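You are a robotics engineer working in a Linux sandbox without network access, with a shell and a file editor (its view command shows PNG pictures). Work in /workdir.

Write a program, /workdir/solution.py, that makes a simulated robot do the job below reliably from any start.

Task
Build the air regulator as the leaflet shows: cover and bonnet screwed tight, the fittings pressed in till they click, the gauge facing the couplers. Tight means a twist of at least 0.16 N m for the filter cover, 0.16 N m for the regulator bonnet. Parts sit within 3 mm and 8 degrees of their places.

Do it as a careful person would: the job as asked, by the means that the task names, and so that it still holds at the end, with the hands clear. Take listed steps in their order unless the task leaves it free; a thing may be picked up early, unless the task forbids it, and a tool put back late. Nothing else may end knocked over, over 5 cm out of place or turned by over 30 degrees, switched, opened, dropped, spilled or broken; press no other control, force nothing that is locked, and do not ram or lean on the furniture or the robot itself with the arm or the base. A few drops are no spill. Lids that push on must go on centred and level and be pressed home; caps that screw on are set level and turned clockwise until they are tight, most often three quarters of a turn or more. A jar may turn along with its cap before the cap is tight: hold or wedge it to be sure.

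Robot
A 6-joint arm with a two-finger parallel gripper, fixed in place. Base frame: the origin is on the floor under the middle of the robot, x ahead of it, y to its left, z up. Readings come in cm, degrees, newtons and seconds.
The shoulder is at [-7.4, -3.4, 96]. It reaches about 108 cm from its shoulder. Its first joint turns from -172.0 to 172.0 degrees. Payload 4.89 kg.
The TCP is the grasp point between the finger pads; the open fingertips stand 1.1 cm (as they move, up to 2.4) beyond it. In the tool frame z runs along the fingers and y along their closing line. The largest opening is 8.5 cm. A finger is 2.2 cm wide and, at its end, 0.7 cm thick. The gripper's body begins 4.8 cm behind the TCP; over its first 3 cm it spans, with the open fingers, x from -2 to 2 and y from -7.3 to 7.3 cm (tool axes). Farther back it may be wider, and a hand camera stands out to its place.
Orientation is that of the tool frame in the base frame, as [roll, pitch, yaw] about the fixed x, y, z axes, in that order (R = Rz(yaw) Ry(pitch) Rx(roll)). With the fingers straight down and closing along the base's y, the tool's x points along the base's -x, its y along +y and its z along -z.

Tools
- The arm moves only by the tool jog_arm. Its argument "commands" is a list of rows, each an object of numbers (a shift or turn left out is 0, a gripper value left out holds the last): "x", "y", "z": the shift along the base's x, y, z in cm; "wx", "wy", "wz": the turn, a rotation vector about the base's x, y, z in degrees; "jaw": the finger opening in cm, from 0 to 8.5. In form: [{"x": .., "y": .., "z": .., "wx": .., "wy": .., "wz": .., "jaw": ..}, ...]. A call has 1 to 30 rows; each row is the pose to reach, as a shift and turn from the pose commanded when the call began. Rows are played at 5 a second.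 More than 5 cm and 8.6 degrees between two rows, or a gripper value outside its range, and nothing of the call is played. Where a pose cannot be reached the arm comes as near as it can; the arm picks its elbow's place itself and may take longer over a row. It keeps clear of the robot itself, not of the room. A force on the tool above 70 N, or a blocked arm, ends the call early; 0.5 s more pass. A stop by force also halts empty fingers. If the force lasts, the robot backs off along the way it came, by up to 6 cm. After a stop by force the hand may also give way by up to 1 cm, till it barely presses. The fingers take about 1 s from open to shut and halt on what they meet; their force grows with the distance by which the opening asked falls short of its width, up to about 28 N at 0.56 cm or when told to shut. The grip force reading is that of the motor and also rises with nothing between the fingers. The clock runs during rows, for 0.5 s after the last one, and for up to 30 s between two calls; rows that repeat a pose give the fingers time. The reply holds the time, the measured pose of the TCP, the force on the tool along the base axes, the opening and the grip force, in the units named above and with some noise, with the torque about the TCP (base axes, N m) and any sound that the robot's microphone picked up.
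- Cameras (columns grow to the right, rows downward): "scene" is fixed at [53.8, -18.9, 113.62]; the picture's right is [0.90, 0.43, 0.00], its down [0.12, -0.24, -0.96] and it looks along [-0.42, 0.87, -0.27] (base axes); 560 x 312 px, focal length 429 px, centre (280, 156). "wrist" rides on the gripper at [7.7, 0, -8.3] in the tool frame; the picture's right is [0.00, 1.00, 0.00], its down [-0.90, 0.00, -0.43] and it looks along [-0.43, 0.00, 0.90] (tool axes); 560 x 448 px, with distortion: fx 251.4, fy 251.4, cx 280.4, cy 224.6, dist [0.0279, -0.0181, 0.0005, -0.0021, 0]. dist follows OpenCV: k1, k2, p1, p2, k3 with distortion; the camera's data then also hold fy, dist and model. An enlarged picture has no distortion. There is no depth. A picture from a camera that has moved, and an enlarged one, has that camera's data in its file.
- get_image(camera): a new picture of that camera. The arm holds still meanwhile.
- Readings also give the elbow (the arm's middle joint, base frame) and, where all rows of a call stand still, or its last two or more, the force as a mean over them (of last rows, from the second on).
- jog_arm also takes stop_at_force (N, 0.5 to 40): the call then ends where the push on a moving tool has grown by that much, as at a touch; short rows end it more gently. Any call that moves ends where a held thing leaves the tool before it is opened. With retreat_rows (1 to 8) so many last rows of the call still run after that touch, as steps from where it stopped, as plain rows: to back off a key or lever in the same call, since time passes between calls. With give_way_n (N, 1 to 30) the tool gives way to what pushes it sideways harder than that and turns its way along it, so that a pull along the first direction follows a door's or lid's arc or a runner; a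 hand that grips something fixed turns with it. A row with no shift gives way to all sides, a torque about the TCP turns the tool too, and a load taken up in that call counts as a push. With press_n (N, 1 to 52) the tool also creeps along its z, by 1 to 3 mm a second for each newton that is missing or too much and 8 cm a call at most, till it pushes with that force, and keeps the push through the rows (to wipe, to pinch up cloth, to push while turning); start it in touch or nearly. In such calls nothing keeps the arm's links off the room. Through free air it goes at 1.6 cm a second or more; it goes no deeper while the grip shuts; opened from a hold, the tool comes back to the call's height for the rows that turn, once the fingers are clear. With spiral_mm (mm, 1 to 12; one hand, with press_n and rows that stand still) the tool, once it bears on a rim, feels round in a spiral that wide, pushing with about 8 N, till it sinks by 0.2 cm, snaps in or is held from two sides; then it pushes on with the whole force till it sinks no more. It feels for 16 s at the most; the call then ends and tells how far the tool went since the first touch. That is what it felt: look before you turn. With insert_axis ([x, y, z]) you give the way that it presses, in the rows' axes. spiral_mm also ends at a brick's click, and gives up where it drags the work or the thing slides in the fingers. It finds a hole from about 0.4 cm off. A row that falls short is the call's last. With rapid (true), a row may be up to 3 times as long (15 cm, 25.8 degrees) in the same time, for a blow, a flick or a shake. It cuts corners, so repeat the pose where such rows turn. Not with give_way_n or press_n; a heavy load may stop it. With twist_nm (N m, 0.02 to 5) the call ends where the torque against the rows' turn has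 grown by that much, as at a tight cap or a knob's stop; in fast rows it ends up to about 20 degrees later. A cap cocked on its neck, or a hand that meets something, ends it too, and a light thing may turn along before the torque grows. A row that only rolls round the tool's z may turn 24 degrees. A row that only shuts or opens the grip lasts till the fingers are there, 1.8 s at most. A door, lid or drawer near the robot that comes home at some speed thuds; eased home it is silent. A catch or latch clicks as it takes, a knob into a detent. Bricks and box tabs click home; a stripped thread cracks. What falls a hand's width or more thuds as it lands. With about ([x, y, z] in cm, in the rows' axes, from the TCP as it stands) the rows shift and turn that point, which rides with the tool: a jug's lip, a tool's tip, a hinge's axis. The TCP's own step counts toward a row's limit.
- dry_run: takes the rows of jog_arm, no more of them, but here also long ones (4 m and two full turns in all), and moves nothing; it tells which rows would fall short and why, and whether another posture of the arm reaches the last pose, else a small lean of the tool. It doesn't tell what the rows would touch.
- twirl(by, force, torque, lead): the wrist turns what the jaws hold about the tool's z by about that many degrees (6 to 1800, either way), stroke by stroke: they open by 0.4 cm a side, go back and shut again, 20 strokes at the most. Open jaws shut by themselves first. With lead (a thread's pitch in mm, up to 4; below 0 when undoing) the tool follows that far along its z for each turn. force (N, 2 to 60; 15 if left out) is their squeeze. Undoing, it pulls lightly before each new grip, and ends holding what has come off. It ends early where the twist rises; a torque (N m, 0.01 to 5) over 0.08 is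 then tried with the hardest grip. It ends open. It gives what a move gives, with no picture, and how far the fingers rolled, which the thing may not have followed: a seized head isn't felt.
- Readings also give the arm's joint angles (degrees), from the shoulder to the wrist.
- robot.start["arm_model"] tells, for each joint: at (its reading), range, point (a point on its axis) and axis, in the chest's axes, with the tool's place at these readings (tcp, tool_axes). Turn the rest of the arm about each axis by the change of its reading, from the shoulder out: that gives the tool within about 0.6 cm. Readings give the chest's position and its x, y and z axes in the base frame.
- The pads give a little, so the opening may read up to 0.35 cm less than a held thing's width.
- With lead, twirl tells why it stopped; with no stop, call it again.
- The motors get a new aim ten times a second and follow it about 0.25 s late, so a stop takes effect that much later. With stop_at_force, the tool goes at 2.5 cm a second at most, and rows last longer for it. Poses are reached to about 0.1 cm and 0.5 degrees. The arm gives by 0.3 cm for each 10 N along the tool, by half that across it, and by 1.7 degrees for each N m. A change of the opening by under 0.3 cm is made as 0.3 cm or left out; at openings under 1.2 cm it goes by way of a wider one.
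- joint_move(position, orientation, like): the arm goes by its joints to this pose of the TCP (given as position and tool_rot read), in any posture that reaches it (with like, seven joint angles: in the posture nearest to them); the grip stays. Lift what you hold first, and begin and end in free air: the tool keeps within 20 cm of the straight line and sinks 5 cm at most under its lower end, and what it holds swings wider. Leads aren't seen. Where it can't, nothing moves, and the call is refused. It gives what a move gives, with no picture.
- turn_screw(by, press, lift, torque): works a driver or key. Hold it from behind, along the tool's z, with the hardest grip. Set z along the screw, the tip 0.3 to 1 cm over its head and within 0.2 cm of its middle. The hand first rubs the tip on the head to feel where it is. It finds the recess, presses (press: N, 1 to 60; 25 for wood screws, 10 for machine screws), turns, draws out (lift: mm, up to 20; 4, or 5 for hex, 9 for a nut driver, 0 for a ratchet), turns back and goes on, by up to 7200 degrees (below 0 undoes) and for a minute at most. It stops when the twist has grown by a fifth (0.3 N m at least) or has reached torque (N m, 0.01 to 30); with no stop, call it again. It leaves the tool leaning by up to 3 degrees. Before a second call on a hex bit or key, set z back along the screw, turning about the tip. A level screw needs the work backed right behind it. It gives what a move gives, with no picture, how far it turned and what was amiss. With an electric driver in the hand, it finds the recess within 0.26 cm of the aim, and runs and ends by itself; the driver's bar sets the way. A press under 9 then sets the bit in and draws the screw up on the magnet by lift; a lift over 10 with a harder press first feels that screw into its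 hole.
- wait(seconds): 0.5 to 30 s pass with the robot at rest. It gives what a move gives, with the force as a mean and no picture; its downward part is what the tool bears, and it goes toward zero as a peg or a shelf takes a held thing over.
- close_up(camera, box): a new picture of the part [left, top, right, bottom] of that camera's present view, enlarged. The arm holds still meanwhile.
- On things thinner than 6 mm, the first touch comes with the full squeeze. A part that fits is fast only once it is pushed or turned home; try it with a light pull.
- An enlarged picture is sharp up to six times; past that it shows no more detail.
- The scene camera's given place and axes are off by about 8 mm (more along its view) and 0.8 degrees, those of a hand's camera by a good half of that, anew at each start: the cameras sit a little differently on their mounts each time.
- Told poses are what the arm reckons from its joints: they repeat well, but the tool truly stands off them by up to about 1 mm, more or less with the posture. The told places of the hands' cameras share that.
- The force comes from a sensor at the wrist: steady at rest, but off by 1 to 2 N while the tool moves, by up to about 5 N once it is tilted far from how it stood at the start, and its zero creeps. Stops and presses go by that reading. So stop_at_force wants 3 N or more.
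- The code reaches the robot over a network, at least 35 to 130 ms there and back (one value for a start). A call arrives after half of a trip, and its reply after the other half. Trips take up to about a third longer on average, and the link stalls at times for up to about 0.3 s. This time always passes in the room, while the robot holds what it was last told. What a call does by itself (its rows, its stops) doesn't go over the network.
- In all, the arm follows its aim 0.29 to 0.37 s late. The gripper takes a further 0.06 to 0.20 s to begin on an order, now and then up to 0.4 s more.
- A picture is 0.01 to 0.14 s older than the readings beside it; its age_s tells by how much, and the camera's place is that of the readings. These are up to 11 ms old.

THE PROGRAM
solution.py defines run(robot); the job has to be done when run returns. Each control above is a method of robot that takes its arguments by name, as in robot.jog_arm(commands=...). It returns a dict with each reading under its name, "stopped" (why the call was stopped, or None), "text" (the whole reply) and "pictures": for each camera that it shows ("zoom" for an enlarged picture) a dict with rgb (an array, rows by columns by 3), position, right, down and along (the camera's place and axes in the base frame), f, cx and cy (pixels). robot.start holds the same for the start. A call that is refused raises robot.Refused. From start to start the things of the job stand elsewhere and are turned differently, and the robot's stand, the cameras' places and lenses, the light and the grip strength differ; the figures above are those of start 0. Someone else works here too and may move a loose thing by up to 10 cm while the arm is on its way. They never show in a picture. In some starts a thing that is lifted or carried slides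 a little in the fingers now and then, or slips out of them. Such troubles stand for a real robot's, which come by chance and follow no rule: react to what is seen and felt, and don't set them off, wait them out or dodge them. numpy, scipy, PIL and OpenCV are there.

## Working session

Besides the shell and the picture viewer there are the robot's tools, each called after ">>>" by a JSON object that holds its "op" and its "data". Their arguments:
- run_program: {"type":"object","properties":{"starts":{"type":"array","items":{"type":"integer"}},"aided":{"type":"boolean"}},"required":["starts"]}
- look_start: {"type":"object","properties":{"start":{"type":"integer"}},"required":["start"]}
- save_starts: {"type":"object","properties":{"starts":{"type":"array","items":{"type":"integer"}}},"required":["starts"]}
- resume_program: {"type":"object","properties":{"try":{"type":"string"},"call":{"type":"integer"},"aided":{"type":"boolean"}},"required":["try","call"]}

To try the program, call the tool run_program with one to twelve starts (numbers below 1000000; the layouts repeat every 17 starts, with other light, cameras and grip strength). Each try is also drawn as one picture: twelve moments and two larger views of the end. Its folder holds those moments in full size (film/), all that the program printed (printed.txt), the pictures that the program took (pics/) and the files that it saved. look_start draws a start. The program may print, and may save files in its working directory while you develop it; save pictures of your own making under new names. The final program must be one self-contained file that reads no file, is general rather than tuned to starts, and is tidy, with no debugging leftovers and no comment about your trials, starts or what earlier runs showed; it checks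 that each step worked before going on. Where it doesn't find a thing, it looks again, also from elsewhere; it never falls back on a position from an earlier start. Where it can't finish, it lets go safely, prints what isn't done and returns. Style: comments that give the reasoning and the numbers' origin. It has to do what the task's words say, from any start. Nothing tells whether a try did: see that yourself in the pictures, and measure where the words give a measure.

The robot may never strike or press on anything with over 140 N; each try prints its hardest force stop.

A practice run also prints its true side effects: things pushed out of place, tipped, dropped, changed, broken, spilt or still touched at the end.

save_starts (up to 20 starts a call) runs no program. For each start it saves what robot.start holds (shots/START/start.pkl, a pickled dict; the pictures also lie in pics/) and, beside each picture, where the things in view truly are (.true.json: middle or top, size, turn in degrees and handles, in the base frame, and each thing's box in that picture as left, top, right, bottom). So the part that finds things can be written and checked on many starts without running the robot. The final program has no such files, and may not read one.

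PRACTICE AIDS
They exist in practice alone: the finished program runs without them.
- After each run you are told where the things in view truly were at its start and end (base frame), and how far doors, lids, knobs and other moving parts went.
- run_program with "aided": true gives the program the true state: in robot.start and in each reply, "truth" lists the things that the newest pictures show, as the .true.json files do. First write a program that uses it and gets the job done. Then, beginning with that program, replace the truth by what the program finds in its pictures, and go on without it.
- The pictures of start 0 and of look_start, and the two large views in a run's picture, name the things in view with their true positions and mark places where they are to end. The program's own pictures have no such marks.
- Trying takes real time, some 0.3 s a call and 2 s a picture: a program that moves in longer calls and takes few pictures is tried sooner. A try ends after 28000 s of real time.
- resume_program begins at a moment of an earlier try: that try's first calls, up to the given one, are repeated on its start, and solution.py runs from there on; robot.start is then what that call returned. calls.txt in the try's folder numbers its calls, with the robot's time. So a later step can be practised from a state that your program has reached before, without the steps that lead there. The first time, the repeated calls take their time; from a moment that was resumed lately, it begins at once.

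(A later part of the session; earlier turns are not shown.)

```bash
cd /workdir/dev; wc -l p*.py; cat p70_job.py
```

```text
    10 p00_head.py
   217 p10_arm.py
   324 p20_shapes.py
   261 p30_vision.py
   130 p40_scene.py
   244 p45_find.py
   192 p50_hand.py
   217 p60_grasps.py
   628 p70_job.py
  2223 total

# ----------------------------------------------------------------------------
# Keeping track of the workplace
# ----------------------------------------------------------------------------

class Lookout:
    """Takes the pictures from which the scene is built and kept up to date."""

    TABLE = 75.0  # an ordinary table's height; it only aims the first pictures
    HALF_WIDTH = 48.0  # the workplace to either side of the block; a wall and other work lie beyond

    def __init__(self, hand):
        self.hand, self.scene = hand, None

    def front(self):
        return azimuth(-self.scene.block[:3, 1])

    def sweep_for_block(self):
        """Sweep the table from high up till the block shows. Returns its rough pose."""
        for radius, bearing in itertools.product((64, 48, 80), (58, 20, 40, 90, -15, -50)):
            try:
                self.hand.face(heading(bearing) * radius + UP * self.TABLE, 50, [bearing + 180])
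            except Trouble:
                continue
            picture = self.hand.shoot()
            block = find_block(picture, self.TABLE + BLOCK_HEIGHT)
            if block is not None:
                self.hand.wood = picture.wood
                return block
        raise Trouble("the block was not found")

    def set_up(self):
        """Find the block, and calibrate the camera on its rings and on the fingers."""
        hand = self.hand
        block = self.sweep_for_block()
        self.scene = hand.scene = Scene(block)
        # Till the leaflet has been seen, the hand keeps out of the room behind the block.
        self.scene.surroundings = [Solid(block @ pose((0, 40, 0)), (90, 22, 26))]
        views, pads = [], []
        for side, lean, distance in ((85, 0, 24), (0, 0, 32), (-85, 0, 24), (0, 35, 22)):
            try:
                hand.face(self.scene.port("yellow")[:3, 3], distance,
                          [self.front() + side, self.front() + 0.7 * side], (lean, lean + 10))
            except Trouble:
                continue
            views.append(hand.shoot(carry(block, list(itertools.product((-9, 9), (-6, 5), (0,))))))
        for gap in (3.0, 7.5):
            hand.go([hand.aim] * 3, gap)
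            tip = fingertip(gap)
            corners = list(itertools.product((PAD_HALF,), (-gap / 2 - 1.4, gap / 2 + 1.4), (tip + 0.4, tip - 4.3)))
            pads.append((hand.shoot(carry(hand.tool, corners)), hand.tool, hand.gap))
        hand.correction, block = calibrate(views, block, pads)
        surroundings = self.scene.surroundings
        self.scene = hand.scene = Scene(block)
        self.scene.surroundings = surroundings

    def survey(self, side=0, distance=44):
        """Look over the whole workplace: the stands, the leaflet and the loose parts."""
        scene, pictures = self.scene, []
        for x, y in ((0, -12), (-33, -12), (-33, 13), (0, 13), (33, 13), (33, -12)):
            spot = carry(scene.block, (x, y, -BLOCK_HEIGHT))
            try:
                yaws = [self.front() + side + k for k in (0, 30, -30)] + [azimuth(spot) + 180]
                self.hand.face(spot, distance, yaws)
            except Trouble:
                continue
            pictures.append(self.hand.shoot())
        table = TableMap(pictures, scene.block)
        leaflet = table.leaflet()
        if not leaflet:
            raise Trouble("the leaflet was not found")
        scene.surroundings = table.stands() + leaflet
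        right = Solid(scene.block @ pose((self.HALF_WIDTH + 26, 0, 0)), (20, 100, 8))
        scene.surroundings.append(right)
        take_stock(scene, pictures)
        # A part that lies farther out shows that there is room for a hand over it.
        reach = min([carry(inverse(scene.block) @ place, part.middle)[0] for part, place in scene.places.items()],
                    default=0)
        scene.surroundings.append(Solid(scene.block @ pose((min(-self.HALF_WIDTH, reach - 9) - 20, 0, 0)),
                                        (20, 100, 100)))

    def look_at(self, point, field, distance=27, side=0, leans=(0, 12, 24, 36, 46)):
        """Two pictures of the `field`, from places 12 cm apart; the second gives depth."""
        hand, towards = self.hand, azimuth(point - self.hand.kinematics.base) + 180
        hand.face(point, distance, [towards + side + k for k in (0, 25, -25, 50, -50)], leans)
        pictures = [hand.shoot(field)]
        for step in (-12, 12, -7, 7):
            goal = shifted(hand.aim, step * hand.aim[:3, 1])
            if hand.reaches([goal])[0] and hand.way_to(goal):
                hand.travel(goal)
                return pictures + [hand.shoot(field)]
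        return pictures

    def confirm(self, part):
        """Look closely at the place where a loose part should be. Returns whether it is there."""
        scene = self.scene
        for side in (0, 45):
            if part in scene.places:
                self.hand.last_seen = last = carry(scene.places[part], part.middle)
                seen = take_stock(scene, self.look_at(last, around(last, 7), side=side))
                # One that has moved far was seen from the side only.
                if part in seen and math.dist(last, carry(scene.places[part], part.middle)) < 4:
                    return True
        return False

    def search_near(self, part, side):
        """Look round the place where a part was last seen: on the table, then on top of things."""
        if self.hand.last_seen is not None:
            spot = self.hand.last_seen * (1, 1, 0) + UP * self.scene.table
            pictures = self.look_at(spot, around(spot, 15), 38, side)
            if part not in take_stock(self.scene, pictures) and side:
                self.search_on_top(part, pictures)

    def search_on_top(self, part, pictures):
        score, place = find_perched(self.scene, pictures, part)
        note("perched", part=part.name, score=score, **({} if place is None else dict(place=place)))
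        if score > 0.55:
            self.scene.places[part] = place

    def search_block(self, part, side):
        """Look whether a part has dropped into its port, or onto the block."""
        pictures = self.look_at_block(side=side)
        seat = self.scene.port(part.port, part.seat + 0.5)
        if not self.find_in_port(pictures, part, spins(seat, 30 if part is GAUGE else 360)):
            self.search_on_top(part, pictures)

    def find(self, part):
        """Look closely at a part. Where it is not, look round that place, on the block and everywhere."""
        searches = [lambda: None, lambda: self.search_near(part, 0), lambda: self.search_block(part, 0), self.survey,
                    lambda: self.search_near(part, 70), lambda: self.search_block(part, -70),
                    lambda: self.survey(70, 40)]
        for search in searches:
            search()
            if part in self.scene.fitted or self.confirm(part):
                return
        raise Trouble(f"the {part.name} was not found")

    def fit_block(self, pictures, hiders=(), reach=0.6):
        """Follow the block, which is loose. Returns whether it showed where it should."""
        scene = self.scene
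        hidden = behind([*hiders, *scene.on_block()])
        block, quality = fit(pictures, BLOCK_MARKS, scene.block, on_level(reach, 5 * reach), hidden)
        found = quality > 0.42 and rings_match(pictures, block, hidden)
        note("block", q=quality, found=found, shift=(block - scene.block)[:3, 3], turn=gap_between(block, scene.block)[1])
        if found:
            scene.move_block(block)
        return found

    def look_at_block(self, side=0):
        """Two pictures of the block, to which it is fitted anew."""
        scene, hand = self.scene, self.hand
        for _ in range(2):
            corners = carry(scene.block, list(itertools.product((-11.5, 11.5), (-6, 6), (0, 6))))
            pictures = self.look_at(scene.block[:3, 3], corners, 30, side, (12, 24, 0, 36))
            if self.fit_block(pictures) or self.fit_block(pictures, reach=2.0):
                return pictures
            hand.face(scene.block[:3, 3], 44, [self.front(), self.front() + 30, self.front() - 30])
            block = find_block(hand.shoot(), scene.block[2, 3])
            if block is not None:
                scene.move_block(shifted(block, UP * (scene.block - block)[2, 3]))
        raise Trouble("the block was lost from sight")

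    def measure(self, pictures, part, expected):
        """The score of a part in its port, and its pose there."""
        scene, port = self.scene, self.scene.port(part.port)
        hidden = behind(scene.fixed(part))
        shifts = [slide(axis, reach) for axis, reach in zip(np.eye(3), (0.4, 0.4, 0.8))]
        turns = [swing(UP, 20)] if part is GAUGE else []
        place, _ = fit(pictures, part, expected, shifts + turns, hidden)
        place, quality = fit(pictures, part, place, [np.multiply(row, 0.3) for row in shifts + turns]
                             + [swing(axis, 5) for axis in np.eye(3)[:2]], hidden)
        score = rate(pictures, part, place, quality, hidden, alone=False)
        local = inverse(port) @ place
        off = carry(local, part.middle) - part.middle
        note("measure", part=part.name, q=quality, score=score, off=off, tilt=angle_between(place[:3, 2], UP),
             yaw=azimuth(local[:3, 0]))
        return score * (math.hypot(*off[:2]) < 0.3), port @ pose(UP * off[2], turn(UP * azimuth(local[:3, 0])))

    def find_in_port(self, pictures, part, starts):
        """Returns whether the pictures show the part in its port; it then counts as fitted."""
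        score, place = max((self.measure(pictures, part, start) for start in starts), key=lambda pair: pair[0])
        if score > 0.48:
            self.scene.places[part] = place
            self.scene.fitted.add(part)
        return score > 0.48

    def check(self, *parts):
        """Look whether the parts sit in their ports. One that shows from neither side counts as lost."""
        scene = self.scene
        scene.fitted.update(parts)
        for side in (0, 50, -50):
            pictures = self.look_at_block(side=side)
            parts = [part for part in parts if not self.find_in_port(pictures, part, [scene.places[part]])]
            if not parts:
                return
        for part in parts:
            scene.fitted.discard(part)
            self.hand.last_seen = scene.places.pop(part)[:3, 3]
        raise Trouble(f"the {parts[0].name} is not in its port")


# ----------------------------------------------------------------------------
# The job
# ----------------------------------------------------------------------------

class Fitter:
    """Brings the parts to their ports and makes them fast."""

    TWIST = 0.25  # N m: half as much again as the task asks for
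    PITCH = 1.6  # mm: a cap sinks by its 0.5 cm in about 1100 degrees

    def __init__(self, hand, lookout):
        self.hand, self.lookout, self.scene = hand, lookout, lookout.scene
        self.traced = None  # the held part's edges, as they showed when it was taken
        self.taken_at = None  # the tool's pose at that time
        self.clicks = 0  # how many clicks had been heard before the newest part came to its port
        self.rolled = 0.0  # how far the newest cap has been turned on
        self.cocked = None  # a cap that went tight before it was down

    # -- Taking and leaving ---------------------------------------------------

    def hiders(self, part):
        return behind(fingers(self.hand.tool, self.hand.gap) + self.scene.fixed(part))

    def picture_of(self, part, place):
        return self.hand.shoot(around(carry(place, part.middle), part.length / 2 + 1.5))

    def rise(self):
        """Straight up, till the hand is clear of the loose parts, and by 2 cm at least."""
        hand = self.hand
        height = max(2, hand.cruising(hand.aim, outline(hand.jaw, hand.held, hand.grip)))
        hand.go(line(hand.aim, shifted(hand.aim, UP * height), 1.5))

    def close_on(self, part, tool, width):
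        """Come straight down to `tool` and shut the fingers."""
        hand = self.hand
        if hand.go(line(hand.aim, tool, 0.5), stop_at_force=6):
            hand.stops.append(hand.tool)
            self.rise()
            raise Trouble(f"the fingers met something on the way to the {part.name}")
        hand.go([tool] * 3, max(0, width - 1))
        note("closed", gap=hand.gap, width=width, force=hand.force)
        if not -0.4 < hand.gap - width < 0.25:
            hand.go([tool] * 2, max(hand.gap, width) + LETTING_GO)
            self.rise()
            raise Trouble(f"the fingers missed the {part.name}")

    def take(self, part, grasp):
        hand, place = self.hand, grasp.place
        hand.travel(shifted(grasp.tool, UP * max(3, hand.cruising(grasp.tool, outline(grasp.opening)))),
                    grasp.opening)
        # Someone may have moved it meanwhile; and from here the camera sees it best.
        picture = self.picture_of(part, place)
        found, score = settle([picture], part, place, 0.4, self.hiders(part), self.scene.table)
        distance, angle = gap_between(found @ pose(part.middle), place @ pose(part.middle))
        note("hover", part=part.name, score=score, distance=distance, angle=angle, place=found)
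        if score < 0.5 or distance > 0.45 or angle > 7:
            raise Trouble(f"the {part.name} is no longer where it was")
        tool = found @ inverse(grasp.grip)
        hand.go([shifted(tool, UP * (hand.aim - tool)[2, 3])])
        self.close_on(part, tool, grasp.width)
        del self.scene.places[part]
        hand.held, hand.width, self.taken_at = part, grasp.width, tool
        picture = self.picture_of(part, found)
        # The fingers have centred the part, but its height is still that of its rest.
        held = hand.tool @ grasp.grip
        held = shifted(held, UP * (carry(found, part.middle) - carry(held, part.middle))[2])
        hand.grip = inverse(hand.tool) @ held
        self.traced = trace(picture, part, held, self.hiders(part))

    def check_grip(self):
        """Measure how the part has slid between the pads, which keep it in the tool's x-z plane."""
        hand, part = self.hand, self.hand.held
        picture = self.picture_of(part, hand.tool @ hand.grip)
        x, y, z = hand.tool[:3, :3].T
        held, hidden = hand.tool @ hand.grip, self.hiders(part)
        quality = 0.0
        for reach in (0.4, 1.0) if self.traced else ():
            slides = [slide(x, reach), slide(z, reach)]
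            place, quality = fit([picture], self.traced, held, slides)
            # A swing hardly shows on a part that faces the camera, so it has to fit clearly better.
            swung, better = fit([picture], self.traced, held, slides + [swing(y, 20 * reach)])
            if better > quality + 0.04:
< truncated lines 295-351 >
...       tops = [other.seat + other.length for other in self.scene.fitted if other.port == part.port]
        return max(tops + [NECK_HEIGHT if part.port in NECKS else 0.0])

    def aim_at_port(self, planner):
        """Hold the part over its port, as the pictures from there show both. Returns its pose when set in."""
        hand, scene, part = self.hand, self.scene, self.hand.held
        looked = False
        for _ in range(4):
            planner.refresh()
            seat = planner.seat_for(hand.grip, hand.width, hand.aim)
            if seat is None:
                raise Trouble(f"there is no room to set the {part.name} in")
            over = shifted(seat, UP * (self.entry(part) + 2 - release_height(part))) @ inverse(hand.grip)
            hand.travel(shifted(over, UP * max(0, hand.cruising(over, outline(hand.gap, part, hand.grip)))))
            block, grip = scene.block, hand.grip
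            picture = hand.shoot(around(scene.port(part.port)[:3, 3], 7))
            hiders = fingers(hand.tool, hand.gap) + solids_of(part, hand.tool @ grip)
            if not self.lookout.fit_block([picture], hiders) and not looked:
                # The block has moved, or too little of it shows past the fingers.
                self.lookout.look_at_block()
                looked = True
                continue
            self.check_grip()
            seat = scene.block @ inverse(block) @ seat
            distance, angle = gap_between(over, shifted(seat, UP * (self.entry(part) + 2 - release_height(part)))
                                          @ inverse(hand.grip))
            if distance < 0.4 and angle < 3:
                return seat
        raise Trouble(f"the {part.name} does not stay still over its port")

    def set_in(self, planner):
        """Lower the held part into its port and let it go."""
        hand, part = self.hand, self.hand.held
        entry, release = self.entry(part), release_height(part)
        # A cap goes down till it rests on its thread.
        beyond = 0.2 if part.kind == "cap" else 0.0

        def height():
            return self.scene.over_block(hand.tool @ hand.grip)

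        def caught():
            return release + 0.27 < height() < entry + 0.15

        for _ in range(2):
            goal = shifted(self.aim_at_port(planner), -UP * beyond) @ inverse(hand.grip)
            near = shifted(goal, UP * (entry + 0.4 - release + beyond))
            above = shifted(goal, UP * (hand.aim - goal)[2, 3])
            hand.go([above])
            stopped = hand.go(line(above, near, 0.5) + line(near, goal, 0.15), stop_at_force=4)
            note("lowered", part=part.name, stopped=stopped, height=height(), force=hand.force)
            # A chamfer takes 7 N to draw the loose block into line, and an O-ring 9 N to enter.
            # The arm gives under that, so it is told to go the rest of the way once more.
            stopped = None
            for _ in range(3):
                if caught() and not stopped:
                    stopped = hand.go(line(hand.aim, shifted(hand.aim, UP * (goal - hand.tool)[2, 3]), 0.1),
                                      stop_at_force=13)
                    note("firmer", stopped=stopped, height=height(), force=hand.force)
            if caught():
                hand.go([hand.aim] * 2, press_n=12, spiral_mm=4, insert_axis=[0, 0, -1])
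                hand.aim = hand.tool
                note("spiral", height=height(), force=hand.force, text=hand.reply["stopped"])
            if height() <= release + 0.27:
                return self.let_go()
            self.rise()
        raise Trouble(f"the {part.name} does not go into its port")

    def shove(self, part):
        """Move a part that the fingers cannot get round into the open, with their shut tips."""
        hand, place = self.hand, self.scene.places[part]
        tool, move = Planner(hand, part).shove(place)
        if tool is None:
            raise Trouble(f"the {part.name} cannot be taken where it lies")
        note("shove", move=move, tool=tool)
        hand.travel(shifted(tool, UP * max(2, hand.cruising(tool, outline(0.0)))), 0.0)
        touched = hand.go(line(hand.aim, tool, 0.2), stop_at_force=4)
        start = shifted(hand.aim, -UP * 0.2) if touched else tool  # the arm's give turns 0.2 cm into 5 N
        hand.go([start] * 2 + line(start, shifted(start, move), 0.25), stop_at_force=8 + 5 * bool(touched))
        note("shoved", force=hand.force, stopped=hand.reply["stopped"], tool=hand.tool)
        self.scene.places[part] = shifted(place, (hand.tool - tool)[:3, 3] * (1, 1, 0))
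        self.rise()

    def make_room(self, part):
        """Lay a neighbour aside that keeps the fingers from the part, or else shove the part."""
        scene = self.scene
        here = carry(scene.places[part], part.middle)
        near = [other for other in scene.places if other is not part and other not in scene.fitted
                and math.dist(here, carry(scene.places[other], other.middle)) < 7]
        for other in sorted(near, key=lambda other: math.dist(here, carry(scene.places[other], other.middle))):
            planner = Planner(self.hand, other)
            _, grasp, goal = planner.detour(planner.picks(scene.places[other]), away=here)
            if grasp is not None:
                self.take(other, grasp)
                return self.lay_down(goal @ inverse(grasp.grip))
        self.shove(part)

    def bring(self, part):
        """Find the part, lay it down anew where that is needed, and set it in."""
        scene = self.scene
        for relaid in range(4):
            self.lookout.find(part)
            if part in scene.fitted:
                return
            planner = Planner(self.hand, part)
            picks = planner.picks(scene.places[part])
            score, grasp = planner.direct(picks)
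            note("plan", part=part.name, picks=len(picks), score=score, lean=grasp and grasp.lean,
                 bite=grasp and grasp.bite, place=scene.places[part])
            if grasp is None or (score < Planner.GOOD and not relaid):
                better, first, goal = planner.detour(picks)
                note("detour", score=better, width=first and first.width, lean=first and first.lean)
                if better > score + 0.3:
                    self.take(part, first)
                    self.lay_down(goal @ inverse(first.grip))
                    continue
            if grasp is None:
                self.make_room(part)
                continue
            self.take(part, grasp)
            self.set_in(planner)
            return self.lookout.check(part)
        raise Trouble(f"the {part.name} does not come to lie well")

    # -- Making fast ----------------------------------------------------------

    def come_over(self, part, tools, gap, costs=0.0):
        """Go over the one of these plumb poses that leaves most room. Returns that pose."""
        hand, planner = self.hand, Planner(self.hand, part)
        q, _ = hand.kinematics.solve(np.concatenate([[hand.aim], tools]))
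        merits = merit(planner.room(tools, gap)) - 0.0007 * np.abs(q[1:] - q[0]).sum(1) - costs
        if merits.max() == -np.inf:
            raise Trouble(f"there is no room over the {part.name}")
        tool = tools[merits.argmax()]
        top = carry(self.scene.places[part], UP * part.length)[2]
        hand.travel(shifted(tool, UP * (top + 1.5 + fingertip(gap) - tool[2, 3])), gap)
        return tool

    def plumb(self, part, height, gap):
        """The tool straight over the part, with the fingertips at that height on it."""
        return self.scene.places[part] @ pose(UP * (height + fingertip(gap)), frame(-UP, (1, 0, 0)))

    def push(self, part, force):
        """Push straight down, up to that force. The arm gives by 0.03 cm for each newton."""
        hand = self.hand
        depth = self.above_seat(part) + 0.03 * force + 0.8
        stopped = hand.go(line(hand.aim, shifted(hand.aim, -UP * depth), max(0.1, depth / 29)), stop_at_force=force)
        note("pushed", part=part.name, stopped=stopped, heard=hand.reply.get("heard"), force=hand.force,
             height=hand.tool[2, 3] - self.scene.block[2, 3])
        return stopped

    def press(self, part):
        """Press a fitting home with the shut fingertips."""
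        hand = self.hand
        tool = self.come_over(part, spins(self.plumb(part, part.length + 0.3, 0), 15), 0.0)
        for force in (22, 32, 45):
            hand.go(line(hand.aim, tool, 0.5), stop_at_force=6)
            felt = self.push(part, force)
            hand.go(line(hand.aim, shifted(tool, UP), 1.0))
            if self.has_clicked():
                self.scene.places[part] = shifted(self.scene.places[part], -UP * self.above_seat(part))
                return
        # A push fit takes 30 N at most: if it lies on its seat now, only the sound was missed.
        self.lookout.check(part)
        if not felt or self.above_seat(part) > 0.2:
            raise Trouble(f"the {part.name} did not click")
        print(f"The {part.name} is on its seat, but no click was heard.")

    def face_gauge(self):
        """Take the gauge by its flat faces, turn its dial to the front and press it home."""
        hand, scene, hold = self.hand, self.scene, GAUGE.holds[1]
        place = scene.places[GAUGE]
        tools = spins(self.plumb(GAUGE, 4.2, hold.width) @ pose(rotation=turn(UP * 90)), 180)
        ends = scene.port("gauge", scene.over_block(place)) @ inverse(place) @ tools
        (q, _), (q_end, _) = hand.kinematics.solve(tools), hand.kinematics.solve(ends)
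        costs = 0.005 * np.abs(q_end - q).sum(1) + np.where(hand.reaches(ends), 0, np.inf)
        tool = self.come_over(GAUGE, tools, hold.width + 1.6, costs)
        self.close_on(GAUGE, tool, hold.width)
        end = scene.port("gauge", scene.over_block(place)) @ inverse(place) @ tool
        hand.go(thinned(tool, hand.sweep(tool, end)) + [end], twist_nm=0.3)
        note("turned", stopped=hand.reply["stopped"], torque=hand.reply["wrist_torque"])
        scene.places[GAUGE] = hand.tool @ inverse(tool) @ place
        if not self.has_clicked() and self.dial_error() < 4:
            self.push(GAUGE, 22)
        hand.go([hand.aim] * 3, hold.width + 1.2)
        hand.go(line(hand.aim, shifted(hand.aim, UP * 4), 1.0))
        self.lookout.check(GAUGE)
        if self.dial_error() > 4:
            raise Trouble("the gauge does not face the couplers")

    def screw(self, part):
        """Screw a cap on from above till the wrist feels the twist."""
        hand, hold = self.hand, part.holds[0]
        planner = Planner(hand, part)
        # Between strokes the fingers open by up to 1 cm a side, and they go all the way round.
        for bite in (2.6, 2.2, 1.9, 1.6, 1.3):
            tools = spins(self.plumb(part, hold.line[-1, 2] - bite, hold.width), 15)
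            rooms = planner.room(pose(-UP * THREAD) @ tools, hold.width + 2)
            if rooms[rooms > -np.inf].min(initial=1) > LEAST_ROOM:
                break
        tool = self.come_over(part, tools, hold.width + 1.4)
        self.close_on(part, tool, hold.width)
        if part is self.cocked:
            # Turned back, it drops level onto its thread.
            hand.twirl(by=-720, force=20, lead=-self.PITCH)
            hand.go(line(hand.aim, shifted(hand.aim, UP * (tool - hand.aim)[2, 3]), 0.15), stop_at_force=4)
            self.rolled = 0.0
        for _ in range(4):
            tight = "torque asked" in hand.twirl(by=600, force=20, torque=self.TWIST, lead=self.PITCH)
            self.rolled += hand.reply["fingers rolled"]
            if tight:
                break
        hand.go(line(hand.aim, shifted(hand.aim, UP * 5), 1.0))
        self.lookout.check(part)
        # The thread has three turns. A cap that is tight within two, and still high, sits cocked.
        self.cocked = part if tight and self.rolled < 720 and self.above_seat(part) > 0.1 else None
        if not tight or self.cocked:
            raise Trouble(f"the {part.name} is not screwed home")

    def has_clicked(self):
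        return self.hand.clicks > self.clicks

    def above_seat(self, part):
        return self.scene.over_block(self.scene.places[part]) - part.seat

    def dial_error(self):
        return angle_between(self.scene.places[GAUGE][:3, 0], self.scene.port("gauge")[:3, 0])

    def is_placed(self, part):
        """Whether the newest look showed the part on its seat, and the dial within half of the task's
        8 degrees. Pictures tell a height to 0.3 cm; a part that has caught on something is 0.6 cm high or more."""
        return (part in self.scene.fitted and self.above_seat(part) < 0.45
                and (part is not GAUGE or self.dial_error() < 4))

    def install(self, part):
        scene = self.scene
        if part in scene.fitted:
            self.lookout.check(part)
        else:
            self.clicks, self.rolled = self.hand.clicks, 0.0
            self.bring(part)
        if part is GAUGE and not (self.has_clicked() and self.is_placed(part)):
            self.face_gauge()
        if part.kind == "cap":
            self.screw(part)
        elif part.kind == "fitting" and not (self.has_clicked() and self.is_placed(part)):
            self.press(part)
        if not self.is_placed(part):
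            if part.kind == "insert":
                scene.fitted.discard(part)  # it has to be taken and set in anew
            raise Trouble(f"the {part.name} is not down on its seat")
        scene.places[part] = shifted(scene.places[part], -UP * self.above_seat(part))


def persist(step, tries, recover=lambda: None):
    """Run a step till it goes through without trouble."""
    for left in reversed(range(tries)):
        try:
            return step()
        except Trouble as trouble:
            print("Trouble:", trouble)
            with contextlib.suppress(Trouble):
                recover()
            if not left:
                raise


def run(robot):
    hand = Hand(robot)
    lookout, undone = Lookout(hand), list(PARTS)
    try:
        persist(lookout.set_up, 3)
        persist(lookout.survey, 2)
        fitter = Fitter(hand, lookout)
        for _ in range(3):
            for part in list(undone):
                hand.stops.clear()
                persist(functools.partial(fitter.install, part), 10, fitter.recover)
                undone.remove(part)
                print("Fitted:", part.name)
            # The last look, from well above the block, also leaves the hand clear of it.
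            outer = [part for part in PARTS if part.kind != "insert"]
            with contextlib.suppress(Trouble):
                lookout.check(*outer)
            undone = [part for part in outer if not fitter.is_placed(part)]
            if not undone:
                break
    except Trouble as trouble:
        print("Stopped:", trouble)
    print("Not done: " + ", ".join(part.name for part in undone) if undone else "The regulator is built.")
```

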